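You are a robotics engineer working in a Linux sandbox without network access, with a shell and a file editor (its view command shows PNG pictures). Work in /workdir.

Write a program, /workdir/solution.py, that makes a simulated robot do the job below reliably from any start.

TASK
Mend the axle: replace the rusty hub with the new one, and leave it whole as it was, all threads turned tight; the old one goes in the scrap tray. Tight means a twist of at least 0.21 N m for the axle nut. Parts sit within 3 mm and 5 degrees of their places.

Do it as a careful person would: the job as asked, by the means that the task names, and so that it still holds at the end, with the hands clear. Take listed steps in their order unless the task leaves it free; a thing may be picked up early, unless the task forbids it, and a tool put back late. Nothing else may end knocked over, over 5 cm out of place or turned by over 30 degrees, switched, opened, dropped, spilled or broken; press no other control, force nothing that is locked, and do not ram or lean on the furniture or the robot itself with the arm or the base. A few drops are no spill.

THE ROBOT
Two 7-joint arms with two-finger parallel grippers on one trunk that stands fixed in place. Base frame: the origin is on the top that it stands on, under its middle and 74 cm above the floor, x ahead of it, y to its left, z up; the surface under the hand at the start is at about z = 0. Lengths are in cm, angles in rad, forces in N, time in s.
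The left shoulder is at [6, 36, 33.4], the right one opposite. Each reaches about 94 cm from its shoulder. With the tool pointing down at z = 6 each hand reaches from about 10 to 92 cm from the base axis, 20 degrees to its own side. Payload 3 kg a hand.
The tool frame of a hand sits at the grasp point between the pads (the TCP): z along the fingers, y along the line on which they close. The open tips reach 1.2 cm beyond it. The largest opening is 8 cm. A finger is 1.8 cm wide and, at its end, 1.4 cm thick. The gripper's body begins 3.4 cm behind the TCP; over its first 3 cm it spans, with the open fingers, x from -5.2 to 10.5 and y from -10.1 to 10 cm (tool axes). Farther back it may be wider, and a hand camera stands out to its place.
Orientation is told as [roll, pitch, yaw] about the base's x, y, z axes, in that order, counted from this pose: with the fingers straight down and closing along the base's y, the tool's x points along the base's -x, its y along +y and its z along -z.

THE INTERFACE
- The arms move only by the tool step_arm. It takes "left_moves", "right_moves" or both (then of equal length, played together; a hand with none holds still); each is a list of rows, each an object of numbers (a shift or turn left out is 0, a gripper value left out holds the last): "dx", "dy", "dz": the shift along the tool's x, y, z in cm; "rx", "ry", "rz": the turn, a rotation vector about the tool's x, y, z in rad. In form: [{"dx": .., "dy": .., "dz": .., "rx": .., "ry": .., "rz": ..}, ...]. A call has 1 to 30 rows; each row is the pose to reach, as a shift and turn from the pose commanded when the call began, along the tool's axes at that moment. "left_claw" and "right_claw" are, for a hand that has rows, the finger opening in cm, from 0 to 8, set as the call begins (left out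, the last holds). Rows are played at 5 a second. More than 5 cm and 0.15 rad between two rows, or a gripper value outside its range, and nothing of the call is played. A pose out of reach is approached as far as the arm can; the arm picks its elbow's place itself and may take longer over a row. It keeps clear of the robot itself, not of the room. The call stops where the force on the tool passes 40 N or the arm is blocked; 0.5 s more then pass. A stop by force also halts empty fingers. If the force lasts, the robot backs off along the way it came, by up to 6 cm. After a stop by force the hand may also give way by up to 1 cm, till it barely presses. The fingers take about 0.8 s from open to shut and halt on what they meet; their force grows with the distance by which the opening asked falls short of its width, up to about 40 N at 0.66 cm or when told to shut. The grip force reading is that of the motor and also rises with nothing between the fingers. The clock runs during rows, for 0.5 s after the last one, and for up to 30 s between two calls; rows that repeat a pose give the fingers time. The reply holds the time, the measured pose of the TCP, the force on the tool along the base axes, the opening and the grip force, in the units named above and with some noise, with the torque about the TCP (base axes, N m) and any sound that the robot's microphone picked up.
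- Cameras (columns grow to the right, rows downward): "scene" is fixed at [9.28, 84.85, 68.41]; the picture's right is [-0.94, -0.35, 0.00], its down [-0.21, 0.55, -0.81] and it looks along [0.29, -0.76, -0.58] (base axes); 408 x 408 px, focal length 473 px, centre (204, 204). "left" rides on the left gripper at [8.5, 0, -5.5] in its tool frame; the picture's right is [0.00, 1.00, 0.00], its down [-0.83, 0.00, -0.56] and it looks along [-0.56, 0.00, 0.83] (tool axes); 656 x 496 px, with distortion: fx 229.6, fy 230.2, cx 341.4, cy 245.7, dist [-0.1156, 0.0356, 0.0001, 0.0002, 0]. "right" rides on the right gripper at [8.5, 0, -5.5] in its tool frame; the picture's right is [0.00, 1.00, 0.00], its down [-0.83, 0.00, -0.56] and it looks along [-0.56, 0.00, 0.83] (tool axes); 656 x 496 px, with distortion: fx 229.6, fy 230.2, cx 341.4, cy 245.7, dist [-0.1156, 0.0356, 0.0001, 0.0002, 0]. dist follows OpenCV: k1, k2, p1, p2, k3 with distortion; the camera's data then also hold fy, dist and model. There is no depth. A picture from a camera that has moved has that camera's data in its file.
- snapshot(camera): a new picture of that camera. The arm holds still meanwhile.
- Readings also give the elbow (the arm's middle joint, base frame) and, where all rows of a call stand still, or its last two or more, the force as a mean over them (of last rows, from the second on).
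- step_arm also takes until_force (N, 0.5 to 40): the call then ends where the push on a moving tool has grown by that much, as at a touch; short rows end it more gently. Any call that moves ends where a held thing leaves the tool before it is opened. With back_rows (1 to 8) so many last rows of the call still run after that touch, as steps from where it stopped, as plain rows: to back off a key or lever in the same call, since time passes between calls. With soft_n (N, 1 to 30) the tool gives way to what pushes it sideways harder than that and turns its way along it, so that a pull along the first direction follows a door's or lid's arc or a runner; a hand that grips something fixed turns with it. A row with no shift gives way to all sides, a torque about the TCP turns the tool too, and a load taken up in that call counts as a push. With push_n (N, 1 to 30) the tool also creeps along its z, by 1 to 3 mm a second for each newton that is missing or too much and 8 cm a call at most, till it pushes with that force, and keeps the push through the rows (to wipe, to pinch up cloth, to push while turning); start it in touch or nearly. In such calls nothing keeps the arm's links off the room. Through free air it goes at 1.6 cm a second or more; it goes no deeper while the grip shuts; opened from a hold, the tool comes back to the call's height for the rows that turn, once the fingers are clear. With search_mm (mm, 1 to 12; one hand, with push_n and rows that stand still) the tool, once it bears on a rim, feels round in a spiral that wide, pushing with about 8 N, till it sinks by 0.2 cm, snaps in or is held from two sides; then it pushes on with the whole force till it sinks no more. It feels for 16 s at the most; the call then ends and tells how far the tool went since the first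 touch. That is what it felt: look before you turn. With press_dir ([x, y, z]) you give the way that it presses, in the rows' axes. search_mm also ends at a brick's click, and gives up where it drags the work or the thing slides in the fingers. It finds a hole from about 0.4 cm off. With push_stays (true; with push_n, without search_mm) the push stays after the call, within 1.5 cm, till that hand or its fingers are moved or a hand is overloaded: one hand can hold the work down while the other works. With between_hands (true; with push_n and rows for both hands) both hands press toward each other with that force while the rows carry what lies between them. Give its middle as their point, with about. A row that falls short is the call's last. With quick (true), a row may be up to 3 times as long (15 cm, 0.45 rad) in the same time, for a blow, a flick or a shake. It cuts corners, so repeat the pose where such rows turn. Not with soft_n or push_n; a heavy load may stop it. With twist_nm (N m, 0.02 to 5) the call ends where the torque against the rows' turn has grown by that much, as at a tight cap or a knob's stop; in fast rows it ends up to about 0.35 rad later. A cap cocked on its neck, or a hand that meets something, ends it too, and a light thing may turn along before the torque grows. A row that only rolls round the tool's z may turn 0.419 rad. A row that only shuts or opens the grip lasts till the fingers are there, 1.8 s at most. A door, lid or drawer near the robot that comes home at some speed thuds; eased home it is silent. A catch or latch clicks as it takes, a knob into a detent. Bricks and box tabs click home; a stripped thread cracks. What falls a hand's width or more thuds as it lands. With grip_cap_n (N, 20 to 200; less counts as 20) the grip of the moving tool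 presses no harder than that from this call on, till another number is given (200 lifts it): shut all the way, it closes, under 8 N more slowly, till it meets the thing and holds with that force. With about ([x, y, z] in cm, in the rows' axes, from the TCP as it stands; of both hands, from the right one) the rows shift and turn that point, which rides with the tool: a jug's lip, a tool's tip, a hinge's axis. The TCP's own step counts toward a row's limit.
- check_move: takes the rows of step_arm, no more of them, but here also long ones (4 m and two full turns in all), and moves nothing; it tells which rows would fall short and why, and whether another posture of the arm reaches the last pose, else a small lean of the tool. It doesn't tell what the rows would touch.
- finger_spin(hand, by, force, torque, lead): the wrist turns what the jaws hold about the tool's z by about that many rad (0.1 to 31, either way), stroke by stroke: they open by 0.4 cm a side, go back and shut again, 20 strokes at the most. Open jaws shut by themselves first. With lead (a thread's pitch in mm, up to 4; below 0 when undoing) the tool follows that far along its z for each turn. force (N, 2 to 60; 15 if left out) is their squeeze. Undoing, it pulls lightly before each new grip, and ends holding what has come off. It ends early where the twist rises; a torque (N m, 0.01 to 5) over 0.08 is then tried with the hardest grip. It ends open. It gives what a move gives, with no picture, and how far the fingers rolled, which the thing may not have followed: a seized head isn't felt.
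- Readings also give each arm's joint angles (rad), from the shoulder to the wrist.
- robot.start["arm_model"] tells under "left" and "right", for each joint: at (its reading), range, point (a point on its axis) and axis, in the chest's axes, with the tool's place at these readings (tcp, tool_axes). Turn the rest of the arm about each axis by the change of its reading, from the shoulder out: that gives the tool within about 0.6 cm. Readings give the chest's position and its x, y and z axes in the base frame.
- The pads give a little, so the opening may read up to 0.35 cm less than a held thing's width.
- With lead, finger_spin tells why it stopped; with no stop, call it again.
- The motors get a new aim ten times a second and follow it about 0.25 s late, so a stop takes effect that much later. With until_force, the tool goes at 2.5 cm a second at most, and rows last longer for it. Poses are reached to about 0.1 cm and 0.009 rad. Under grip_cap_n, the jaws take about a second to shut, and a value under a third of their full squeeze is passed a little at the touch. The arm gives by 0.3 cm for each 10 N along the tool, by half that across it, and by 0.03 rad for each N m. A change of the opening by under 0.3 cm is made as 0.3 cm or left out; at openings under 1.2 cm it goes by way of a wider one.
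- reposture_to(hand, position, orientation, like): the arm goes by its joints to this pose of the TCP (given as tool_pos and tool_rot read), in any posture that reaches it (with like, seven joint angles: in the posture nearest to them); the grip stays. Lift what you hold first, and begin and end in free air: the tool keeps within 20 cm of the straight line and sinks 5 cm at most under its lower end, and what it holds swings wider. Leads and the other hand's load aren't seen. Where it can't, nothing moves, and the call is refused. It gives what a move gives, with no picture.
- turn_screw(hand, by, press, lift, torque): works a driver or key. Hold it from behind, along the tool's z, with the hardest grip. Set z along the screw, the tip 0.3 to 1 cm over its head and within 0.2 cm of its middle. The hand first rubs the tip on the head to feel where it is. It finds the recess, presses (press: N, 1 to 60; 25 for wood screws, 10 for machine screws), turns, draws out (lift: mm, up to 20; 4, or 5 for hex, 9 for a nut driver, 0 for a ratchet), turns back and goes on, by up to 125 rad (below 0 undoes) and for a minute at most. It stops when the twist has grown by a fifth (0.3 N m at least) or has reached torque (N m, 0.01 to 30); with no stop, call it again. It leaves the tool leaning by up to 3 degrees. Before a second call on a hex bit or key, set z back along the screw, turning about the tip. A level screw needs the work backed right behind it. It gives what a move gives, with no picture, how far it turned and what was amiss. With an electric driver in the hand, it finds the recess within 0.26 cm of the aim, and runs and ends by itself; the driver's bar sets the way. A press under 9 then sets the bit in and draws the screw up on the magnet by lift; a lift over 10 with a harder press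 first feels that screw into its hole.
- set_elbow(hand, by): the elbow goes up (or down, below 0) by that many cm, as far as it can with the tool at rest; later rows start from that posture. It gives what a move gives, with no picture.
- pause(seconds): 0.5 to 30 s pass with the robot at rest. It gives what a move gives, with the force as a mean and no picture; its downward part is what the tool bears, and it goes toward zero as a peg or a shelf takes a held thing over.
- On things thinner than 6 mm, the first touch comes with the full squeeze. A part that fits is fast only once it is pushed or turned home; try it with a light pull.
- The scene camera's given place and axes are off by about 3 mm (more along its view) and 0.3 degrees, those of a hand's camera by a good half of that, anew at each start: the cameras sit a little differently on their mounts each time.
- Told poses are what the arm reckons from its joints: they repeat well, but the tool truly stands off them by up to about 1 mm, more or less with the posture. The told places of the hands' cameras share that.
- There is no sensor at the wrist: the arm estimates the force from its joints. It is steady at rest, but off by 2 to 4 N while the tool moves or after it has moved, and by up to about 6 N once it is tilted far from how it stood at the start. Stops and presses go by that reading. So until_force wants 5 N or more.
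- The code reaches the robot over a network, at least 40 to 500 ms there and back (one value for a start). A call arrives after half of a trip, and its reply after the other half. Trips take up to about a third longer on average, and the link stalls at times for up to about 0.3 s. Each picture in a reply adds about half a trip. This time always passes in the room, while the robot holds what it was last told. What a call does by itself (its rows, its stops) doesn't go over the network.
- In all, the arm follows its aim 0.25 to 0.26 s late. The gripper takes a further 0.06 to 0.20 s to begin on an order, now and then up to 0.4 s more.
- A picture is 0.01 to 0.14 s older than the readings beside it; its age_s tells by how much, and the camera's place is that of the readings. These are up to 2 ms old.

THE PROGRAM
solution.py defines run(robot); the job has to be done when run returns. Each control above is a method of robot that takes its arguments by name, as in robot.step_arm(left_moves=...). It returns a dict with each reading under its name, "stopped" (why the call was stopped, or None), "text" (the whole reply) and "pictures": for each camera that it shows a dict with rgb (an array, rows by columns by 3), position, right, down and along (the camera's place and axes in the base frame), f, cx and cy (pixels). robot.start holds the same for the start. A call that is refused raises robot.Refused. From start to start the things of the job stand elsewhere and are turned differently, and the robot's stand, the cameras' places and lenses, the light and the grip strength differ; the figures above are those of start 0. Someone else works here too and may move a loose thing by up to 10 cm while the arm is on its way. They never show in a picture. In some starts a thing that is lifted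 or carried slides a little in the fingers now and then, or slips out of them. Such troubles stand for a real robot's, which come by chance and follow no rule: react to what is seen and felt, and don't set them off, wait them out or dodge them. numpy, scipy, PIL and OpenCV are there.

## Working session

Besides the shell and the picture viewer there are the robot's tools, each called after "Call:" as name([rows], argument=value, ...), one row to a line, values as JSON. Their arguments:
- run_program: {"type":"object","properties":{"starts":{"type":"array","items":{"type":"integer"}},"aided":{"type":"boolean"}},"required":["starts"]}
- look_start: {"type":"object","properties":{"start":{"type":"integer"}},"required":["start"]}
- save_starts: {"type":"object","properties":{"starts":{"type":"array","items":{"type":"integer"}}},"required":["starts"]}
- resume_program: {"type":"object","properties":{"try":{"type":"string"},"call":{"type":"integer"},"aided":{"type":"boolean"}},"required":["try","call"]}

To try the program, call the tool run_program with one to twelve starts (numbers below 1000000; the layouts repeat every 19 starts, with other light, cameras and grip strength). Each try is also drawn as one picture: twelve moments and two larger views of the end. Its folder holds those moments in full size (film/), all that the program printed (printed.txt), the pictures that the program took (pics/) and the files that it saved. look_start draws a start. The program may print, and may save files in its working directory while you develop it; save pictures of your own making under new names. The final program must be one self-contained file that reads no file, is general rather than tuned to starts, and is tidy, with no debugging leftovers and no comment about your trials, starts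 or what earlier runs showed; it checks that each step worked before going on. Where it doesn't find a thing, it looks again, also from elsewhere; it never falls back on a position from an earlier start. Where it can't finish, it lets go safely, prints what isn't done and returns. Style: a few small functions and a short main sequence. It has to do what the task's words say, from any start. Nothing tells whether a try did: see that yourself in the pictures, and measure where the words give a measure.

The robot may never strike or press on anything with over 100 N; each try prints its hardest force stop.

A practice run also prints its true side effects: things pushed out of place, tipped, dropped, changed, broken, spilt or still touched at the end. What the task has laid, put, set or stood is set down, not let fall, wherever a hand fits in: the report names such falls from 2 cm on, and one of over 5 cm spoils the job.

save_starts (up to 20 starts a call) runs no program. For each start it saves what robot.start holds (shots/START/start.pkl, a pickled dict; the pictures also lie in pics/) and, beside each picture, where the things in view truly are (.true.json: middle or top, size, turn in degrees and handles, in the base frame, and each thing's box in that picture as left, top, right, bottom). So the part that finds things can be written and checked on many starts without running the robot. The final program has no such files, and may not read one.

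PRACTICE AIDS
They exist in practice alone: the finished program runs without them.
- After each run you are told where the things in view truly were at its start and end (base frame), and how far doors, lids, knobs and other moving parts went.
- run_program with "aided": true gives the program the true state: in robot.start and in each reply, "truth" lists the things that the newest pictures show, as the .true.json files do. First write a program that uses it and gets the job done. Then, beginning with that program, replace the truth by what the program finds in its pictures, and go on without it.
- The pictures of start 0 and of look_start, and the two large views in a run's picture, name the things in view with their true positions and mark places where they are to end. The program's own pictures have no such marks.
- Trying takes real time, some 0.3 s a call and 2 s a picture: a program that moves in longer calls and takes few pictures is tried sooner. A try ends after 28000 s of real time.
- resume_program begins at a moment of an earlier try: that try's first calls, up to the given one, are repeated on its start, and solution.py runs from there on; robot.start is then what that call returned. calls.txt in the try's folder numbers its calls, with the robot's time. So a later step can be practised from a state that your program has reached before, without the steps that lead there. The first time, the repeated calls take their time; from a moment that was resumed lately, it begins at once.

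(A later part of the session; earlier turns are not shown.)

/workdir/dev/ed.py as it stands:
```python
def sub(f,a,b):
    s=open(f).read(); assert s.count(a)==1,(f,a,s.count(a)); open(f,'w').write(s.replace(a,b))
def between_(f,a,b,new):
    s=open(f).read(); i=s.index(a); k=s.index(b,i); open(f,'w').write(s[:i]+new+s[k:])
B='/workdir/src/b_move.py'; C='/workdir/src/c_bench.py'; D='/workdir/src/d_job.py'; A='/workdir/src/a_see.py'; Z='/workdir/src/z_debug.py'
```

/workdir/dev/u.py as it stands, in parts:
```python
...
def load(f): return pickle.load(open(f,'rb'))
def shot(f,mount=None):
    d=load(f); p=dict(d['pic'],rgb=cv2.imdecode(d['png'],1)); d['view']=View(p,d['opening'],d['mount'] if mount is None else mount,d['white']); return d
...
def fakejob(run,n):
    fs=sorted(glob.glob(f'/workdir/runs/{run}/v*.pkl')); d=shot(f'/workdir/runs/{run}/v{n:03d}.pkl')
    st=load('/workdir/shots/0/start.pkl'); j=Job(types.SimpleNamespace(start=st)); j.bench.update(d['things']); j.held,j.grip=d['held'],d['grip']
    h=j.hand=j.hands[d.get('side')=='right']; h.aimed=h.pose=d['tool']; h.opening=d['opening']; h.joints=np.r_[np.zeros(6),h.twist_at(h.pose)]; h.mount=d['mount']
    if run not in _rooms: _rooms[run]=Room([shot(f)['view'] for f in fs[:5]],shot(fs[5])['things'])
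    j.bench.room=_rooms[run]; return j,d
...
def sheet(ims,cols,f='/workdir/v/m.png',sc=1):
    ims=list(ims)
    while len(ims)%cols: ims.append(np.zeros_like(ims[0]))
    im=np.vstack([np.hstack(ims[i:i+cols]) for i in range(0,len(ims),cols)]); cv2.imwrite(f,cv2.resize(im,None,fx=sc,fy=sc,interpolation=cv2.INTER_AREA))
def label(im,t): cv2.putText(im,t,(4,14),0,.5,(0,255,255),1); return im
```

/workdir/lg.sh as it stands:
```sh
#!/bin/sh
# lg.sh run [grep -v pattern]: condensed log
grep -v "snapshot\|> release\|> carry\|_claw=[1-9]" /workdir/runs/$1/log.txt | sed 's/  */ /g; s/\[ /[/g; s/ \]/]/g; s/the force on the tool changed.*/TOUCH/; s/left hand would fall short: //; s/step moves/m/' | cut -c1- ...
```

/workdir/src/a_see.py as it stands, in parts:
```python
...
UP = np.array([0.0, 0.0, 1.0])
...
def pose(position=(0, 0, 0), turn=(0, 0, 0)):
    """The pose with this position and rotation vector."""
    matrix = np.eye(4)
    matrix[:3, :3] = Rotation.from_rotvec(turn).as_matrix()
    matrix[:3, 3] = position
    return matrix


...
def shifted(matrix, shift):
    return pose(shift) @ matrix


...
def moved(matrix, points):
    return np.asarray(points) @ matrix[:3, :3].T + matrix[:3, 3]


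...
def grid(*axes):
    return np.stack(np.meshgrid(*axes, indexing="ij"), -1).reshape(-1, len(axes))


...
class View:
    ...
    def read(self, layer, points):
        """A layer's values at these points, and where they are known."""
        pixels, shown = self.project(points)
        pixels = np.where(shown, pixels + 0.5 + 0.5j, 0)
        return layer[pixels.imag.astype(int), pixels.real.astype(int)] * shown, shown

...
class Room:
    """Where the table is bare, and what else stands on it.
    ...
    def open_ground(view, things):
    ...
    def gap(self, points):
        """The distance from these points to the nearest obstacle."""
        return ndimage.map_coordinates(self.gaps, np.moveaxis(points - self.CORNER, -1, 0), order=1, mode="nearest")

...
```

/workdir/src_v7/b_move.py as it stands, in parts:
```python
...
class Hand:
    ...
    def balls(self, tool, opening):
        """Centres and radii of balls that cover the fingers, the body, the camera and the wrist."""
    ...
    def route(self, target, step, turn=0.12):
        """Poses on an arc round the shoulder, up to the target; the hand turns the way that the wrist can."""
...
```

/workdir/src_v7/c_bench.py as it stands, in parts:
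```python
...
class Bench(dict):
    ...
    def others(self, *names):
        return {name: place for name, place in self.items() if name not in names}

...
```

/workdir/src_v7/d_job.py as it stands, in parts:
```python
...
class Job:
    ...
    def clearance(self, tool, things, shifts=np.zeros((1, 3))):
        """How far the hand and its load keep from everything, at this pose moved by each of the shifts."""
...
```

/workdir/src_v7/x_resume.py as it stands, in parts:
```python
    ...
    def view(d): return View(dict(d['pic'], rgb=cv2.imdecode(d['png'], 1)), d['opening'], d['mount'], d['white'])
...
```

```bash
cd /workdir && python3 - <<'E'
import pickle,glob
for f in sorted(glob.glob(f'runs/040_start143/v*.pkl'))[:30]:
    d=pickle.load(open(f,'rb'))
    t=next((t for t in d['truth'] or [] if 'leaflet' in t['name']),None)
    print(f[-7:-4],d['side'],d['stack'][-2:], t and {k:v for k,v in t.items() if k in('centre','size','yaw','tilt')})
E
./lg.sh 040_start143 150 | head -60
```

```text
004 left ['survey'] {'centre': [53.1, 39.7, 13.3], 'size': [42.0, 19.3, 26.5], 'yaw': -76.0, 'tilt': 0}
007 left ['survey'] {'centre': [53.1, 39.7, 13.3], 'size': [42.0, 19.3, 26.5], 'yaw': -76.0, 'tilt': 0}
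010 left ['survey'] None
013 left ['survey'] None
016 left ['survey'] {'centre': [53.1, 39.7, 13.3], 'size': [42.0, 19.3, 26.5], 'yaw': -76.0, 'tilt': 0}
018 left ['take', 'calibrate'] {'centre': [53.1, 39.7, 13.3], 'size': [42.0, 19.3, 26.5], 'yaw': -76.0, 'tilt': 0}
020 left ['take', 'calibrate'] {'centre': [53.1, 39.7, 13.3], 'size': [42.0, 19.3, 26.5], 'yaw': -76.0, 'tilt': 0}
023 left ['take', 'calibrate'] {'centre': [53.1, 39.7, 13.3], 'size': [42.0, 19.3, 26.5], 'yaw': -76.0, 'tilt': 0}
025 left ['take', 'calibrate'] {'centre': [53.1, 39.7, 13.3], 'size': [42.0, 19.3, 26.5], 'yaw': -76.0, 'tilt': 0}
027 left ['take', 'calibrate'] {'centre': [53.1, 39.7, 13.3], 'size': [42.0, 19.3, 26.5], 'yaw': -76.0, 'tilt': 0}
031 left ['take_off', 'take'] {'centre': [53.1, 39.7, 13.3], 'size': [42.0, 19.3, 26.5], 'yaw': -76.0, 'tilt': 0}
034 left ['take_off', 'take'] {'centre': [53.1, 39.7, 13.3], 'size': [42.0, 19.3, 26.5], 'yaw': -76.0, 'tilt': 0}
041 left ['take_off', 'set_down'] {'centre': [53.1, 39.7, 13.3], 'size': [42.0, 19.3, 26.5], 'yaw': -76.0, 'tilt': 0}
046 left ['set_down', 'check'] {'centre': [53.1, 39.7, 13.3], 'size': [42.0, 19.3, 26.5], 'yaw': -76.0, 'tilt': 0}
050 left ['take_off', 'take'] {'centre': [53.1, 39.7, 13.3], 'size': [42.0, 19.3, 26.5], 'yaw': -76.0, 'tilt': 0}
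053 left ['take_off', 'take'] {'centre': [53.1, 39.7, 13.3], 'size': [42.0, 19.3, 26.5], 'yaw': -76.0, 'tilt': 0}
066 left ['take_off', 'set_down'] None
071 left ['set_down', 'check'] None
075 left ['take_off', 'take'] {'centre': [53.1, 39.7, 13.3], 'size': [42.0, 19.3, 26.5], 'yaw': -76.0, 'tilt': 0}
078 left ['take_off', 'take'] {'centre': [53.1, 39.7, 13.3], 'size': [42.0, 19.3, 26.5], 'yaw': -76.0, 'tilt': 0}
084 left ['take_off', 'set_down'] None
089 left ['set_down', 'check'] None
094 right ['scrap', 'calibrate'] {'centre': [53.1, 40.2, 13.3], 'size': [42.0, 19.3, 26.5], 'yaw': -76.0, 'tilt': 0}
096 right ['scrap', 'calibrate'] {'centre': [53.1, 40.2, 13.3], 'size': [42.0, 19.3, 26.5], 'yaw': -76.0, 'tilt': 0}
099 right ['scrap', 'calibrate'] {'centre': [53.1, 40.2, 13.3], 'size': [42.0, 19.3, 26.5], 'yaw': -76.0, 'tilt': 0}
101 right ['scrap', 'calibrate'] {'centre': [53.1, 40.2, 13.3], 'size': [42.0, 19.3, 26.5], 'yaw': -76.0, 'tilt': 0}
103 right ['scrap', 'calibrate'] {'centre': [53.1, 40.2, 13.3], 'size': [42.0, 19.3, 26.5], 'yaw': -76.0, 'tilt': 0}
106 right ['scrap'] None
107 right ['scrap', 'check'] None
113 left ['scrap', 'take'] {'centre': [53.1, 40.2, 13.3], 'size': [42.0, 19.3, 26.5], 'yaw': -76.0, 'tilt': 0}
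 0 0.0 > survey 
 1 3.2 m=13 [59.19 14.71 40.12] [0. 0. 0.] F [-0. -1. 0.] op 8.0 
 3 6.3 m=11 [47.99 45.01 36.05] [0. 0.6 0.2] F [-0. -2. 0.] op 8.0 
 6 9.0 m=8 [49.97 19.94 35.99] [0. 0.6 -0.3] F [-1. 1. 1.] op 8.0 
 9 12.4 m=11 [44.96 -12.01 36.01] [-0. 0.6 -0.8] F [-0. 0. 0.] op 8.0 
 12 15.2 m=8 [26.01 5.08 36.01] [0. 0.6 -0.99] F [1. -1. -1.] op 8.0 
 15 18.2 m=9 [29.99 30.01 35.97] [0. 0.6 -0.2] F [0. -2. 1.] op 8.0 
 16 18.2 refines 0.88/0 0.66/0 0.40/0
 16 18.2 > take_off cap 
 16 18.2 > take cap at [34.94 4.04 13.63] yaw 1 tilt 0 ERR [-0.06 0.04 -0.06] true tilt 0 yaw -90.0
 16 18.2 > calibrate 
 17 30.9 m=13 [34.92 4.02 21.04] [0. 0.55 -0.84] F [0. 1. -0.] op 8.0 q [0.5 0.2 0.3 2.2 -0. 1.4 0.] 
 19 34.4 m=13 [34.88 4.06 21.08] [-0. 0. 0.36] F [-1. -0. -1.] op 8.0 q [0.4 -0.2 0.4 2.6 0.1 0.7 1.1] 
 21 40.3 m=24 [34.92 4.03 21.] [0. 0. -2.49] F [0. -0. 2.] op 8.0 q [0.7 -0.2 0.1 2.6 0. 0.7 -1.7] 
 22 41.7 m=4 [34.91 4.03 20.95] [0. 0. -2.84] F [0. -0. 2.] op 8.0 
 24 44.8 m=10 [34.9 4.05 20.99] [-0. 0. -1.83] F [0. 1. -0.] op 8.0 
 26 47.7 m=10 [34.96 4.04 20.99] [0. 0. -0.84] F [1. -0. 1.] op 8.0 
 27 47.7 axle [35.01 4.01 -0.06] [0.07 -0.03 -0.06] [0.08 -0.1 -0.35 0. -0. 0.]
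 30 51.3 m=2 [34.97 4.08 18.93] [0. -0. -0.77] F [1. 1. 2.] op 7.5 
 31 51.3 axle [35. 4. -0.07] [-0.01 -0.01 -0.01] 
 31 51.3 measure cap True m=0.63 at [35.05 3.94 13.44] yaw 0 tilt 0 ERR [0.05 -0.06 -0.26] true tilt 0 yaw -90.0
 32 52.9 m=2 [35.03 3.89 18.72] [0. -0. -0.78] F [0. 0. 3.] op 7.5 
 33 56.0 m=12 force=8 [35.01 3.89 14.] [0. -0. -0.78] F [1. 0. 2.] op 7.5 
 34 56.0 axle [35.03 4. -0.01] [0.03 -0. 0.07] 
 34 56.0 measure cap True m=0.75 at [35.05 3.96 13.56] yaw 1 tilt 0 ERR [0.05 -0.04 -0.14] true tilt 0 yaw -90.0
 35 57.6 m=2 [35.07 4.01 14.13] [0. -0. -0.78] F [1. -1. 1.] op 7.5 
 36 59.4 m=1 _claw=0 [35.01 3.95 14.14] [0. -0. -0.77] F [1. -1. 1.] op 4.52 
 37 61.7 m=8 [35.07 3.96 15.13] [0. -0. -0.77] F [-0. -0. -3.] op 4.52 heard: pop 
 38 63.2 m=4 [35.06 3.99 19.25] [0. -0. -0.77] F [1. -2. -1.] op 4.54 
 38 63.2 > set_down cap 
 40 68.9 m=19 [53.98 0.56 4.18] [0. 0. -0.59] F [-2. -1. 0.] op 4.54 q [0.5 0.6 0.1 2. -0.1 0.5 0.1] 
 41 68.9 grip cap True e=0.81 change [-0.08 0.09 -0.1 -0. -0.04 0.] at [54.02 0.58 3.7] yaw 11 tilt 2 ERR [0.02 -0.02 0.] true tilt 0 yaw -79.0
 42 70.3 m=2 [53.92 0.38 3.77] [0. 0.04 -0.59] F [2. 0. 1.] op 4.54 
 43 72.7 m=14 force=8 [53.97 0.41 2.75] [0. 0.04 -0.59] F [-0. -2. 0.] op 4.54 q [0.5 0.7 0.1 2. -0.1 0.5 0.1] TOUCH
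 45 75.4 m=4 [53.94 0.47 7.8] [0. 0.04 -0.59] F [0. 1. -0.] op 6.14 
 45 75.4 > check cap 
 46 75.4 measure cap True m=0.69 at [53.99 0.43 1.97] yaw 11 tilt 0 ERR [0.09 -0.07 -0.23] true tilt 0 yaw -79.0
 46 75.4 < take_off cap True at [53.99 0.43 1.97] yaw 11 tilt 0 ERR [0.09 -0.07 -0.23] true tilt 0 yaw -79.0 cpu 13
 46 75.4 > take_off nut 
 46 75.4 > take nut at [35.03 4. 12.94] yaw 1 tilt 0
 49 79.9 m=9 [35.05 3.99 18.4] [0. 0. -0.51] F [1. -1. -1.] op 5.83 
 50 79.9 axle [35. 4.01 -0.01] [-0.02 0.02 -0.01] 
 50 79.9 measure nut True m=0.72 at [34.95 4.04 12.98] yaw -30 tilt 0 ERR [-0.05 0.04 -0.02] true tilt 0 yaw -90.0
 51 82.3 m=6 [35.01 4.02 18.47] [0. 0.01 0.01] F [1. 0. 0.] op 5.83 
 52 85.4 m=12 force=8 [34.98 4.02 13.74] [0. 0.01 0.01] F [0. 0. 3.] op 5.83 
 53 85.4 axle [35. 3.98 -0.02] [-0. -0.03 -0.01] 
 53 85.4 measure nut True m=0.76 at [34.93 3.98 12.98] yaw -30 tilt 0 ERR [-0.07 -0.02 -0.02] true tilt 0 yaw -90.0
 54 87.0 m=2 [34.98 4.01 13.75] [0. 0.01 -0.] F [-0. 1. 3.] op 5.83 
 56 164.0 fing by=-25 [34.97 4. 14.16] [0. -0.01 0.86] F [-1. 1. -1.] op 4.54 q [0.5 0. 0.4 2.6 -0. 0.5 1.7] fingers rolled: -16.581 
 57 225.9 fing by=-25 [34.95 3.98 14.48] [0. -0. 0.87] F [1. 0. -0.] op 4.54 q [0.4 0. 0.4 2.6 -0. 0.5 1.7] fingers rolled: -12.566 
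 58 227.1 m=1 _claw=0 [34.95 3.98 14.48] [0. -0. 0.87] F [1. 0. -0.] op 2.94 
 59 228.6 m=10 force=8 [34.95 3.98 14.48] [0. -0. 0.87] F [1. 0. -0.] op 2.94 TOUCH
 61 274.9 fing by=-25 [34.99 4.05 15.19] [0. 0. 0.87] F [0. 1. -2.] op 2.94 q [0.4 -0. 0.4 2.6 0. 0.5 1.7] fingers rolled: -9.425 it has come off its 
 62 277.2 m=8 [34.98 4.07 16.11] [0. 0. 0.87] F [-1. 1. -1.] op 2.94 
 63 278.2 m=2 [34.98 4.06 18.01] [0. 0. 0.87] F [0. 1. -2.] op 2.94 
 63 278.2 > set_down nut 
 65 283.6 m=19 [46.06 -12.02 2.88] [0. 0. -0.19] F [1. 1. -0.] op 2.94 q [0.5 0.7 0.3 1.9 -0.4 0.6 1.] 
 66 283.6 grip nut True e=0.92 change [-0.01 0.05 -0.04 0. -0.01 -0.01] at [46.02 -11.98 2.15] yaw -40 tilt 1 ERR [-0.08 0.02 0.05] true tilt 1 yaw -1
 67 285.1 m=2 [46.1 -12.03 2.57] [0.01 0.01 -0.21] F [-1. -0. 1.] op 2.94 
 68 287.6 m=14 force=8 [46.05 -12.09 1.47] [0. 0.01 -0.21] F [-0. -0. 1.] op 2.94 q [0.5 0.8 0.3 1.9 -0.4 0.6 0.9] TOUCH
```

```bash
cd /workdir && ./lg.sh 040_start143 190 | awk '$1>=79 && $1<=95'; sed -n 90,94p runs/040_start143/calls.txt; python3 - <<'E'
import pickle,glob,json
# leaflet displacement in all aided runs
for run in sorted(glob.glob('runs/03[2-8]*')+glob.glob('runs/040*')):
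    last={}; out=[]
    for f in sorted(glob.glob(f'{run}/v*.pkl')):
        d=pickle.load(open(f,'rb'))
        for t in d['truth'] or []:
            n=t['name']
            if n in ('dust cap','axle nut','thrust spacer','rusty hub','new hub') or 'centre' not in t: continue
            if n in last and max(abs(a-b) for a,b in zip(last[n],t['centre']))>0.15: out.append((f[-7:-4],n,last[n],t['centre'],d['stack'][-2:]))
            last[n]=t['centre']
    if out: print(run,out)
E
```

```text
 79 301.5 m=1 _claw=0 [35.06 3.95 12.79] [0. 0. -0.78] F [0. -1. 2.] op 3.42 
 80 303.8 m=8 [35.07 3.96 13.78] [0. 0. -0.78] F [-1. 0. -2.] op 3.42 
 81 305.2 m=4 [35.07 3.98 17.97] [0. 0. -0.78] F [-1. -1. -0.] op 3.42 
 81 305.2 > set_down spacer 
 83 311.2 m=22 [53.98 -13.41 2.96] [-0. 0.01 -0.98] F [-0. 1. -1.] op 3.42 q [0.4 0.9 0.4 1.6 -0.5 0.8 0.1] 
 84 311.2 grip spacer True e=0.75 change [-0.05 0.03 0.07 -0. -0.01 -0.] at [54.06 -13.47 1.89] yaw -10 tilt 0 ERR [0.06 -0.17 -0.11] true tilt 0 yaw -101.0
 85 312.6 m=2 [53.96 -13.41 2.75] [-0. 0.01 -0.98] F [-0. 0. -1.] op 3.42 
 86 315.4 m=14 force=8 [54.03 -13.41 1.38] [-0. 0. -0.98] F [-0. -2. 1.] op 3.42 q [0.4 1. 0.4 1.6 -0.5 0.7 0.1] TOUCH
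 88 317.8 m=3 [53.98 -13.41 3.93] [-0. 0. -0.98] F [0. -0. -1.] op 5.02 
 88 317.8 > check spacer 
 89 317.8 measure spacer True m=0.76 at [54.01 -13.34 0.38] yaw -10 tilt 0 ERR [0.01 -0.04 -0.12] true tilt 0 yaw -101.0
 89 317.8 < take_off spacer True at [54.01 -13.34 0.38] yaw -10 tilt 0 ERR [0.01 -0.04 -0.12] true tilt 0 yaw -101.0 cpu 17
 89 317.8 > scrap rusty hub 
 90 323.8 m=24 [57.75 36.04 32.36] [0. 0.01 -0.11] F [0. -1. -0.] op 5.02 q [-0.3 -0.1 0.3 2.2 0. 1. -0.1] 
 91 328.7 m=21 [32.02 60. 47.98] [-0. 0. 0.69] F [0. -1. 0.] op 5.02 q [-0.7 -0.6 -0.1 2.3 -0. 1.5 -0.] 
 91 328.7 > calibrate 
 92 334.3 stepR moves=24 [44.24 -9.45 26.33] [0. 0.44 0.62] F [2. -2. 1.] op 8.0 q [0.3 0.1 0.3 2.1 -0. 1.4 0.] 
 93 336.4 stepR moves=7 [34.91 4.01 20.98] [-0. 0.55 0.94] F [5. -4. 0.] op 8.0 
 95 339.9 stepR moves=13 [34.94 3.96 20.98] [0. 0. -0.26] F [0. -1. -2.] op 8.0 q [0.5 0. 0.4 2.4 -0. 0.7 1.2] 
90 323.8 s step_arm
91 328.7 s step_arm
92 334.3 s step_arm
93 336.4 s step_arm
94 336.5 s snapshot
runs/033_start91 [('134', 'scrap tray', [41.9, -22.8, 1.8], [42.4, -23.6, 1.8], ['recover', 'check'])]
runs/033_start94 [('068', 'scrap tray', [38.4, -17.6, 1.8], [38.4, -17.8, 1.8], ['set_down', 'check'])]
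runs/034_start94 [('086', 'wheel hub leaflet', [52.6, 18.4, 13.3], [54.2, 18.4, 13.3], ['take_off', 'set_down']), ('092', 'wheel hub leaflet', [54.2, 18.4, 13.3], [54.4, 18.2, 13.3], ['set_down', 'check'])]
runs/035_start5 [('264', 'wheel hub leaflet', [63.6, 4.7, 13.3], [64.9, 3.3, 13.3], ['find'])]
runs/036_start0 [('477', 'wheel hub leaflet', [62.7, 27.0, 13.3], [63.2, 27.0, 13.3], ['find'])]
runs/036_start8 [('348', 'wheel hub leaflet', [61.5, 40.9, 13.3], [65.9, 37.5, 13.3], ['take_off', 'take'])]
runs/036_start9 [('108', 'rust loosener can', [63.0, -24.0, 11.0], [63.9, -24.2, 11.3], ['find', 'look_round']), ('112', 'rust loosener can', [63.9, -24.2, 11.3], [63.0, -23.9, 11.0], ['take_off', 'take']), ('155', 'wheel hub leaflet', [56.3, 30.8, 13.3], [57.1, 31.0, 13.3], ['find'])]
runs/037_start12 [('444', 'scrap tray', [22.5, -9.5, 1.8], [22.2, -8.7, 1.8], ['recover', 'check']), ('573', 'scrap tray', [22.2, -8.7, 1.8], [22.0, -7.8, 1.8], ['recover', 'find']), ('677', 'scrap tray', [22.0, -7.8, 1.8], [22.3, -8.0, 1.8], ['recover', 'check']), ('703', 'scrap tray', [22.3, -8.0, 1.8], [22.3, -6.8, 1.8], ['recover', 'find'])]
runs/037_start14 [('139', 'scrap tray', [31.8, -19.7, 1.8], [31.9, -20.3, 1.8], ['recover', 'find'])]
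runs/037_start16 [('314', 'scrap tray', [40.1, -18.9, 1.8], [39.8, -23.7, 1.8], ['recover', 'find'])]
runs/037_start17 [('122', 'wheel hub leaflet', [59.6, 24.0, 13.3], [59.8, 24.0, 13.3], ['recover', 'find'])]
runs/037_start20 [('255', 'scrap tray', [19.1, -15.2, 1.8], [15.4, -20.9, 1.7], ['recover', 'find']), ('263', 'scrap tray', [15.4, -20.9, 1.7], [15.4, -21.4, 1.7], ['find', 'look_round']), ('281', 'scrap tray', [15.6, -21.7, 1.7], [15.7, -21.9, 1.7], ['find', 'look_round']), ('285', 'scrap tray', [15.7, -21.9, 1.7], [15.8, -22.1, 1.7], ['find', 'look_round']), ('312', 'scrap tray', [15.9, -22.2, 1.8], [16.6, -23.0, 1.7], ['find', 'look_round']), ('332', 'scrap tray', [17.0, -23.5, 1.7], [17.2, -23.6, 1.7], ['scrap', 'take']), ('351', 'scrap tray', [17.2, -23.7, 1.7], [17.5, -23.7, 1.7], ['recover', 'find']), ('355', 'scrap tray', [17.5, -23.7, 1.7], [17.9, -23.9, 1.7], ['find', 'look_round']), ('359', 'scrap tray', [17.9, -23.9, 1.7], [18.1, -24.1, 1.7], ['find', 'look_round']), ('369', 'scrap tray', [18.3, -24.2, 1.7], [18.5, -24.5, 1.7], ['find', 'look_round']), ('383', 'scrap tray', [18.7, -24.6, 1.7], [18.8, -24.8, 1.7], ['find', 'look_round']), ('407', 'scrap tray', [18.8, -24.8, 1.7], [19.3, -25.7, 1.7], ['find', 'look_round']), ('445', 'scrap tray', [19.7, -26.1, 1.8], [19.9, -26.2, 1.7], ['find', 'look_round']), ('462', 'scrap tray', [20.2, -26.5, 1.7], [20.3, -26.7, 1.7], ['find', 'look_round']), ('472', 'scrap tray', [20.4, -26.8, 1.7], [20.5, -27.0, 1.7], ['find', 'look_round']), ('492', 'scrap tray', [20.5, -27.0, 1.7], [20.6, -27.5, 1.7], ['find', 'look_round']), ('575', 'scrap tray', [20.7, -27.8, 1.7], [20.7, -28.0, 1.7], ['find', 'look_round'])]
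runs/037_start22 [('647', 'scrap tray', [41.5, -12.5, 1.8], [41.5, -12.1, 1.8], ['put_on', 'set_down'])]
runs/038_start13 [('183', 'scrap tray', [23.8, -14.3, 1.8], [23.8, -14.0, 1.8], ['recover', 'find']), ('401', 'scrap tray', [23.8, -14.0, 1.8], [24.5, -13.5, 1.8], ['recover', 'check']), ('422', 'scrap tray', [24.5, -13.5, 1.8], [24.4, -13.9, 1.8], ['recover', 'find'])]
runs/038_start18 [('156', 'wheel hub leaflet', [52.6, 18.4, 13.3], [52.6, 17.0, 13.3], ['take_off', 'set_down']), ('251', 'wheel hub leaflet', [52.6, 17.0, 13.3], [52.6, 16.5, 13.3], ['recover', 'find'])]
runs/038_start20 [('202', 'scrap tray', [19.1, -15.2, 1.8], [17.7, -17.4, 1.8], ['recover', 'find']), ('302', 'scrap tray', [17.7, -17.4, 1.8], [18.0, -17.6, 1.8], ['recover', 'find'])]
runs/038_start22 [('186', 'scrap tray', [41.4, -12.5, 1.8], [40.3, -12.4, 1.8], ['recover', 'find']), ('342', 'scrap tray', [40.3, -12.4, 1.8], [40.7, -12.5, 1.8], ['recover', 'check'])]
runs/040_start134 [('124', 'wheel hub leaflet', [52.1, 39.7, 13.3], [51.9, 40.1, 13.3], ['scrap', 'calibrate'])]
runs/040_start136 [('271', 'scrap tray', [41.4, -12.5, 1.8], [41.8, -12.5, 1.8], ['recover', 'find'])]
runs/040_start139 [('387', 'washer fluid pitcher', [2.0, 55.0, 7.5], [0.7, 54.5, 7.5], ['find', 'look_round'])]
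runs/040_start141 [('385', 'wheel hub leaflet', [61.5, 40.9, 13.3], [62.9, 40.9, 13.3], ['recover', 'find'])]
runs/040_start143 [('094', 'wheel hub leaflet', [53.1, 39.7, 13.3], [53.1, 40.2, 13.3], ['scrap', 'calibrate'])]
```

```bash
cd /workdir && cat > /tmp/a.py <<'E'
exec(open('/workdir/dev/u.py').read())
j,d=fakejob('040_start143',89)
hand=j.hand; things=j.bench.others(None); lifts=np.arange(0,32,.5); target=hand.rest
path=[hand.aimed]+hand.route(target,1.5)
gaps=np.array([j.clearance(t,things,lifts[:,None]*UP) for t in path])
need=lifts[np.argmax(gaps>=np.minimum(1.3,gaps.max(1,keepdims=True)),1)]
apart=abs(np.arange(len(path))-np.arange(len(path))[:,None])
arch=(ndimage.maximum_filter1d(need,3)-2.0*apart).max(1)
L=pose((53.1,39.7,13.3),np.radians(-76)*UP)
for i,t in enumerate(path):
    t=shifted(t,arch[i]*UP); c,r=hand.balls(t,hand.opening); q=abs(moved(np.linalg.inv(L),c))-np.array([42,19.3,26.5])/2
    g=np.linalg.norm(q.clip(0),axis=1)+q.max(1).clip(None,0)-r; k=g.argmin()
    if 12<i<50: print(i,t[:3,3].round(1),need[i],arch[i],'box gap %.1f'%g.min(),c[k].round(1),r[k],'room %.1f'%(j.bench.room.gap(c)-r).min())
R=j.bench.room; H=(R.gaps>0).argmax(2)
im=cv2.applyColorMap(np.uint8(H*7),cv2.COLORMAP_VIRIDIS); im=cv2.resize(im,None,fx=6,fy=6,interpolation=cv2.INTER_NEAREST)
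cs=moved(L,[[21,9.65,0],[21,-9.65,0],[-21,-9.65,0],[-21,9.65,0]])
P=lambda p:np.int32((p-R.CORNER+.5)[...,[1,0]]*6)
cv2.polylines(im,[P(cs)],True,(0,0,255)); cv2.polylines(im,[P(np.array([t[:3,3] for t in path]))],False,(255,255,255))
a=shot('/workdir/runs/040_start143/v007.pkl')['view'].picture['rgb'][...,::-1]; b=shot('/workdir/runs/040_start143/v094.pkl')['view'].picture['rgb'][...,::-1]
top=np.hstack([a,b]); im=np.pad(im,((0,0),(0,top.shape[1]-im.shape[1]),(0,0)))
cv2.imwrite('/workdir/v/m.png',np.vstack([top,im]))
E
python3 /tmp/a.py
```

```text
13 [60.1  2.9 11.6] 0.0 0.5 box gap 1.6 [56.8 14.3 32.6] 6.0 room 3.2
14 [60.4  4.2 12.6] 0.5 1.0 box gap 1.9 [56.9 15.5 33.7] 6.0 room 2.9
15 [60.6  5.4 13.7] 1.0 1.5 box gap 2.5 [56.9 16.7 34.7] 6.0 room 2.8
16 [60.8  6.7 14.2] 1.5 1.5 box gap 2.8 [56.9 17.9 35.3] 6.0 room 2.6
17 [61.   7.9 14.8] 1.5 1.5 box gap 2.0 [55.2 14.  20.5] 2.4 room 2.6
18 [61.2  9.2 15.3] 1.0 1.5 box gap 1.0 [55.2 15.1 21.1] 2.4 room 2.8
19 [61.3 10.4 17.4] 1.0 3.0 box gap -0.1 [55.2 16.2 23.1] 2.4 room 3.8
20 [61.4 11.7 19.9] 1.0 5.0 box gap -1.2 [55.2 17.3 25.7] 2.4 room 3.6
21 [61.5 12.9 22.5] 2.5 7.0 box gap -0.8 [64.6 21.2 27.4] 1.6 room 2.9
22 [61.5 14.1 24. ] 7.0 8.0 box gap 0.8 [64.4 22.5 28.9] 1.6 room 2.6
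23 [61.5 15.4 25.1] 8.0 8.5 box gap 0.7 [63.6 19.2 28.1] 1.4 room 2.7
24 [61.5 16.6 25.7] 8.5 8.5 box gap -0.3 [63.1 19.7 26.9] 1.2 room 2.5
25 [61.5 17.8 26.7] 8.5 9.0 box gap -1.1 [62.9 20.7 26.4] 0.9 room 2.8
26 [61.4 19.  29.3] 9.0 11.0 box gap 1.5 [62.8 21.9 28.9] 0.9 room 2.7
27 [61.4 20.2 30.3] 11.0 11.5 box gap 2.5 [62.6 23.1 30. ] 0.9 room 2.5
28 [61.2 21.4 30.9] 11.5 11.5 box gap 3.1 [62.5 24.3 30.6] 0.9 room 2.5
29 [61.1 22.5 31.4] 11.5 11.5 box gap 3.7 [62.3 25.5 31.1] 0.9 room 2.5
30 [61.  23.7 32. ] 11.0 11.5 box gap 4.2 [62.  26.7 31.7] 0.9 room 2.9
31 [60.8 24.8 32. ] 10.5 11.0 box gap 4.3 [61.8 27.9 31.7] 0.9 room 2.8
32 [60.6 26.  32.1] 10.0 10.5 box gap 4.3 [61.5 29.  31.8] 0.9 room 2.9
33 [60.3 27.1 32.1] 9.5 10.0 box gap 4.4 [61.2 30.2 31.8] 0.9 room 2.9
34 [60.1 28.2 32.2] 9.0 9.5 box gap 4.4 [60.9 31.3 31.9] 0.9 room 3.0
35 [59.8 29.3 32.2] 8.5 9.0 box gap 4.5 [60.6 32.4 31.9] 0.9 room 3.0
36 [59.5 30.4 32.3] 8.0 8.5 box gap 4.5 [60.2 33.5 32. ] 0.9 room 3.1
37 [59.2 31.5 32.3] 7.5 8.0 box gap 4.6 [59.8 34.6 32. ] 0.9 room 3.1
38 [58.9 32.5 32.4] 7.0 7.5 box gap 4.6 [59.4 35.7 32.1] 0.9 room 3.2
39 [58.5 33.5 32.4] 6.5 7.0 box gap 4.7 [59.  36.7 32.1] 0.9 room 3.2
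40 [58.1 34.6 32.5] 6.0 6.5 box gap 4.7 [58.6 37.8 32.2] 0.9 room 3.3
41 [57.7 35.6 32.5] 5.0 6.0 box gap 4.8 [58.1 38.8 32.2] 0.9 room 3.3
42 [57.3 36.6 32.1] 4.5 5.0 box gap 4.3 [57.6 39.8 31.8] 0.9 room 2.9
43 [56.8 37.6 32.1] 4.0 4.5 box gap 4.4 [57.1 40.8 31.8] 0.9 room 2.9
44 [56.4 38.5 32.2] 3.5 4.0 box gap 4.4 [56.6 41.7 31.9] 0.9 room 3.0
45 [55.9 39.5 32.2] 3.0 3.5 box gap 4.5 [56.  42.7 31.9] 0.9 room 3.0
46 [55.4 40.4 32.3] 2.5 3.0 box gap 4.5 [55.5 43.6 32. ] 0.9 room 3.1
47 [54.9 41.3 32.3] 2.0 2.5 box gap 4.6 [54.9 44.5 32. ] 0.9 room 3.1
48 [54.4 42.2 32.4] 1.5 2.0 box gap 4.6 [54.3 45.4 32.1] 0.9 room 3.2
49 [53.8 43.1 32.4] 1.0 1.5 box gap 4.7 [53.7 46.3 32.1] 0.9 room 3.2
```

View /workdir/v/m.png

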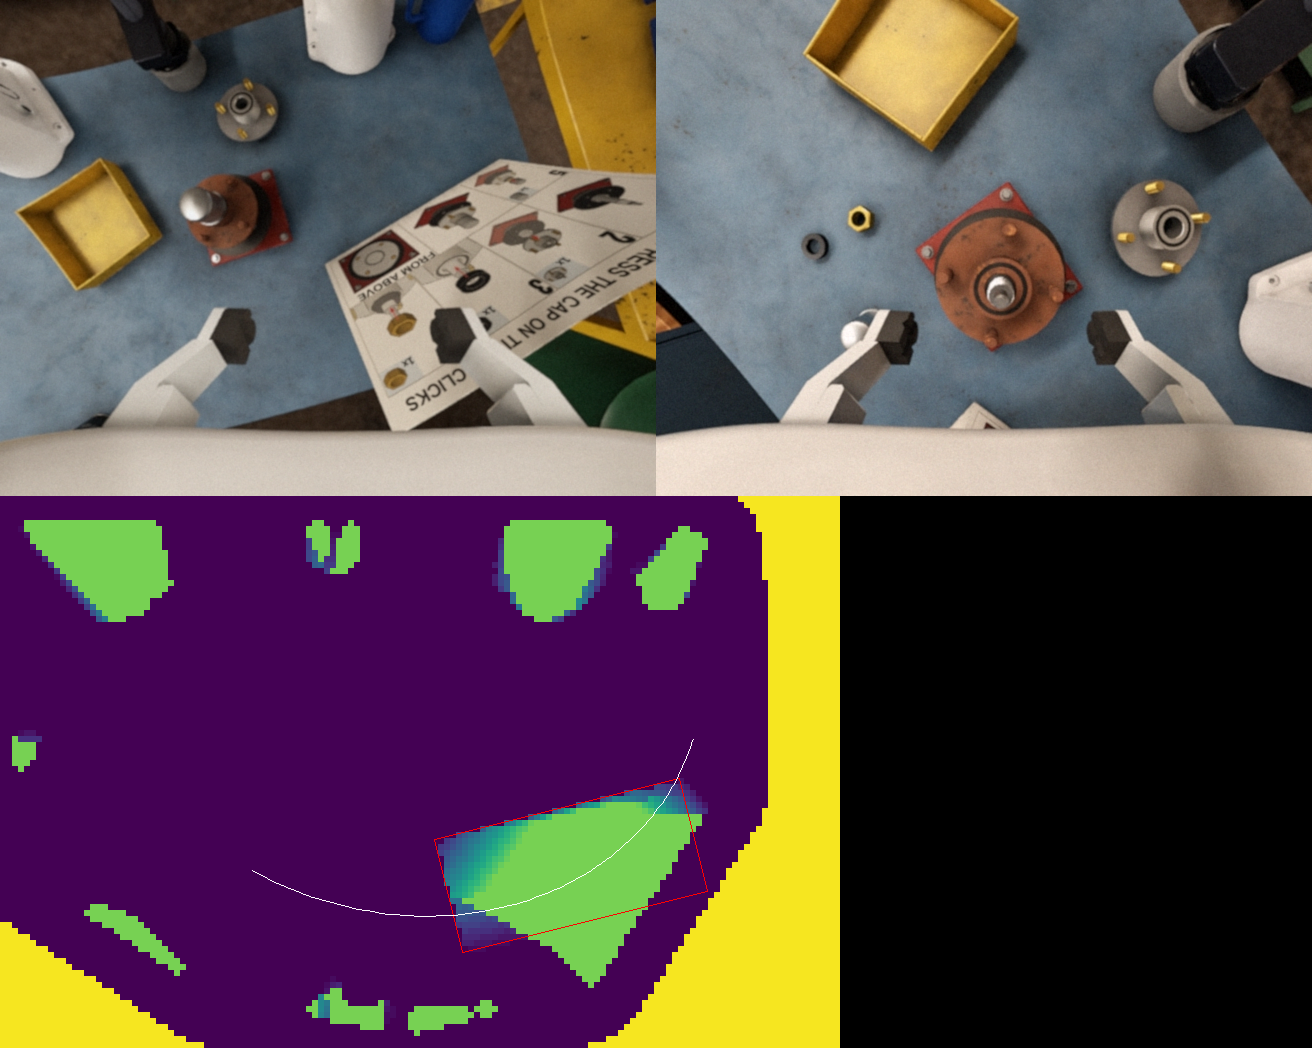

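```bash
cd /workdir && cat > dev/overhang.py <<'E'
exec(open('/workdir/dev/u.py').read())
seen=set()
for run in sorted(glob.glob('/workdir/runs/040*')+glob.glob('/workdir/runs/03[5-8]*'),reverse=True):
    lay=int(run.split('start')[1])%19
    if lay in seen: continue
    fs=sorted(glob.glob(run+'/v*.pkl')); ds=[shot(f) for f in fs[:6]]
    t=next((t for d in ds for t in d['truth'] or [] if 'leaflet' in t['name']),None)
    if not t: continue
    seen.add(lay)
    R=Room([d['view'] for d in ds[:5]],ds[5]['things'])
    L=pose(t['centre'],np.radians(t['yaw'])*UP); s=np.array(t['size'])/2
    uv=grid(np.linspace(-1,1,22),np.linspace(-1,1,14))
    P=moved(L,np.c_[uv[:,0],uv[:,1],uv[:,1]]*s); g=R.gap(P)
    b=ds[5]['things']; 
    print(lay,run[-12:],'sticks out %.1f at'%g.max(),P[g.argmax()].round(),'| gap over axle',R.gap(b['axle'][:3,3]+np.outer([15,25,30],UP)).round(1),'hub',R.gap(b['new hub'][:3,3]+np.outer([15,25],UP)).round(1),'tray',R.gap(b['tray'][:3,3]+np.outer([15,25],UP)).round(1),flush=True)
E
python3 dev/overhang.py
```

```text
11 040_start144 sticks out 7.2 at [69. 28. 27.] | gap over axle [22.6 24.8 26. ] hub [18.  18.2] tray [21.2 21.2]
10 040_start143 sticks out 7.8 at [68. 22. 27.] | gap over axle [22.7 26.5 28.6] hub [14.9 14.9] tray [17.4 17.4]
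9 040_start142 sticks out 6.0 at [65. 10. 25.] | gap over axle [17.2 18.3 19.5] hub [13.9 16.1] tray [18.1 21.2]
8 040_start141 sticks out 5.0 at [71. 21. 22.] | gap over axle [21.7 23.8 24.9] hub [13.5 13.5] tray [26.9 26.9]
7 040_start140 sticks out 7.0 at [64. 11. 27.] | gap over axle [18.2 21.9 23.9] hub [16.6 17.3] tray [28.6 29.5]
6 040_start139 sticks out 6.8 at [65. 12. 27.] | gap over axle [19.5 23.1 24.8] hub [11.9 12.8] tray [22.2 22.2]
5 040_start138 sticks out 4.7 at [82. 17. 20.] | gap over axle [19.9 21.4 22. ] hub [14.8 15.5] tray [20.1 20.1]
4 040_start137 sticks out 6.2 at [70.  7. 27.] | gap over axle [18.9 22.3 24.4] hub [11.7 11.7] tray [21.8 21.8]
3 040_start136 sticks out 7.0 at [64. 13. 27.] | gap over axle [18.2 22.  24. ] hub [12.2 12.2] tray [23.4 24.5]
2 040_start135 sticks out 5.9 at [70. 17. 25.] | gap over axle [22.5 25.  26.6] hub [13.4 13.4] tray [23.9 23.9]
1 040_start134 sticks out 7.6 at [63. 19. 27.] | gap over axle [20.3 24.  26. ] hub [15.5 15.5] tray [19.1 19.1]
0 040_start133 sticks out 6.0 at [73.  6. 27.] | gap over axle [19.3 19.8 20.8] hub [15.6 15.8] tray [24.3 24.5]
18 /038_start18 sticks out 4.9 at [57. 41. 27.] | gap over axle [18.  21.  23.1] hub [12.2 12.4] tray [21.2 23.5]
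17 /038_start17 sticks out 4.4 at [67.  4. 27.] | gap over axle [15.9 19.6 21.4] hub [13.6 13.6] tray [15.7 15.7]
16 /038_start16 sticks out 7.3 at [67. 20. 27.] | gap over axle [22.2 25.2 26.7] hub [16.1 16.1] tray [26.2 26.2]
15 /038_start15 sticks out 4.4 at [63.  3. 27.] | gap over axle [12.  16.4 17.5] hub [15.9 17.1] tray [22.9 22.9]
14 /038_start14 sticks out 7.0 at [66.  7. 27.] | gap over axle [14.5 17.8 19.9] hub [10.  10.4] tray [24.1 24.1]
13 /038_start13 sticks out 5.5 at [68.  6. 27.] | gap over axle [14.  17.1 19.4] hub [16.2 16.2] tray [21.6 21.6]
12 /038_start12 sticks out 7.1 at [69. 21. 27.] | gap over axle [19.8 22.1 23.7] hub [13.4 13.5] tray [20.3 21.2]
```

```bash
cd /workdir && python3 - <<'E'
exec(open('dev/ed.py').read())
between_(A,'class Room:','    @staticmethod','''class Room:
    """Where the table is bare, and what else stands on it.

    Space is empty above every point behind which some picture shows the table or a known thing.
    The unseen space beside the table counts as taken, and so does that round tall things, which may overhang.
    """

    CORNER, SIZE, TALL = np.array([-8, -55, 0]), (92, 140, 54), 29

    def __init__(self, views, things):
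        cells = grid(*map(np.arange, self.SIZE)) + self.CORNER
        empty = np.any([view.read(self.open_ground(view, things), cells)[0] for view in views], 0).reshape(self.SIZE)
        empty[..., self.TALL:] = True
        heights, table = empty.argmax(2), np.zeros(self.SIZE[:2], np.uint8)
        cv2.fillConvexPoly(table, cv2.convexHull(cv2.findNonZero(np.uint8(heights == 0))), 1)
        inner = ndimage.binary_erosion(table, iterations=2)
        covered = ndimage.binary_opening(inner & (heights > 0))
        heights = np.where(ndimage.distance_transform_edt(1 - table) > 7, 36, heights * covered)
        x, _, z = cells.T.reshape(3, *self.SIZE)
        by_tall = ndimage.distance_transform_edt(heights != self.TALL) < 9
        overhang = by_tall[..., None] & ~empty & (z > 12) & (x > 30)  # nearer by, the tall things are the robot's own
        self.gaps = ndimage.distance_transform_edt((z >= heights[..., None]) & ~overhang)
        self.bare = ndimage.distance_transform_edt(inner & ~covered)

''')
E
python3 dev/overhang.py
```

```text
11 040_start144 sticks out 1.9 at [49. 27.  0.] | gap over axle [22.6 24.2 24.1] hub [16.1 16.5] tray [21.2 21.2]
10 040_start143 sticks out 1.7 at [60. 20. 16.] | gap over axle [22.7 24.4 24.3] hub [14.9 14.9] tray [16.7 16.7]
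9 040_start142 sticks out 1.7 at [47. 10.  0.] | gap over axle [17.2 18.3 18.5] hub [13.1 12.5] tray [18.1 21.2]
8 040_start141 sticks out 1.9 at [54. 19.  0.] | gap over axle [20.6 22.3 22.2] hub [13.5 13.5] tray [25.5 25.5]
7 040_start140 sticks out 1.7 at [44. 12.  0.] | gap over axle [18.2 18.2 18.3] hub [16.6 16.7] tray [21.9 21.5]
6 040_start139 sticks out 1.3 at [46. 14.  0.] | gap over axle [19.5 18.6 18.7] hub [11.9 11.9] tray [22.2 22.2]
5 040_start138 sticks out 1.0 at [60. 15.  0.] | gap over axle [19.9 20.2 20.6] hub [14.8 10. ] tray [18.3 18.3]
4 040_start137 sticks out 1.1 at [49. 48.  0.] | gap over axle [18.3 16.3 16.5] hub [10.7 10.2] tray [18.6 18.6]
3 040_start136 sticks out 1.8 at [45. 11.  0.] | gap over axle [18.2 18.4 18.5] hub [12.2 12.2] tray [16.1 16.1]
2 040_start135 sticks out 1.3 at [53. 59.  0.] | gap over axle [22.3 21.6 21.5] hub [10.8  9.4] tray [15.3 15.3]
1 040_start134 sticks out 2.2 at [44. 18.  0.] | gap over axle [20.3 24.  26. ] hub [15.5 15.5] tray [19.1 19.1]
0 040_start133 sticks out 1.8 at [54.  6.  0.] | gap over axle [16.6 15.  15. ] hub [12.2 10.9] tray [24.3 24.5]
18 /038_start18 sticks out 1.7 at [38. 36.  0.] | gap over axle [18.  17.6 18.4] hub [12.2 12.4] tray [18.5 15.4]
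17 /038_start17 sticks out 1.0 at [60.  3. 16.] | gap over axle [14.  13.2 13.7] hub [13.6 13.6] tray [9.4 7.1]
16 /038_start16 sticks out 1.3 at [54. 64.  0.] | gap over axle [22.2 23.1 23. ] hub [15.3 12.8] tray [17.4 17.4]
15 /038_start15 sticks out 2.4 at [44.  2.  0.] | gap over axle [12.  12.9 13.8] hub [15.7 16.4] tray [13.9 13.9]
14 /038_start14 sticks out 1.5 at [60.  8. 18.] | gap over axle [14.5 13.1 13.2] hub [9. 9.] tray [23.8 23.8]
13 /038_start13 sticks out 1.3 at [49.  4.  0.] | gap over axle [14.  13.1 13.2] hub [16.2 16.2] tray [21.6 21.6]
12 /038_start12 sticks out 2.1 at [50. 21.  0.] | gap over axle [19.8 21.8 22. ] hub [11.2  8.6] tray [20.3 21.2]
```

```bash
cd /workdir && cat > /tmp/a.py <<'E'
exec(open('/workdir/dev/u.py').read())
ims=[]
for run in ('038_start17','040_start138','040_start135','038_start12','040_start140','038_start14'):
    fs=sorted(glob.glob(f'/workdir/runs/{run}/v*.pkl')); ds=[shot(f) for f in fs[:6]]
    R=Room([d['view'] for d in ds[:5]],ds[5]['things']); occ=R.gaps==0
    H=np.where(occ.any(2),occ.shape[2]-occ[...,::-1].argmax(2),0); H0=(~occ).argmax(2)
    im=cv2.applyColorMap(np.uint8(H*7),cv2.COLORMAP_VIRIDIS); im[(H0<H)]//=2; im=cv2.resize(im,None,fx=4,fy=4,interpolation=cv2.INTER_NEAREST)
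    P=lambda p:tuple(int(v) for v in (p-R.CORNER+.5)[[1,0]]*4)
    for n,r in (('axle',8),('new hub',6),('tray',10)): cv2.circle(im,P(ds[5]['things'][n][:3,3]),r*4,(255,255,255))
    ims.append(label(im,run))
sheet(ims,2)
E
python3 /tmp/a.py
```

```text
(no output)
```

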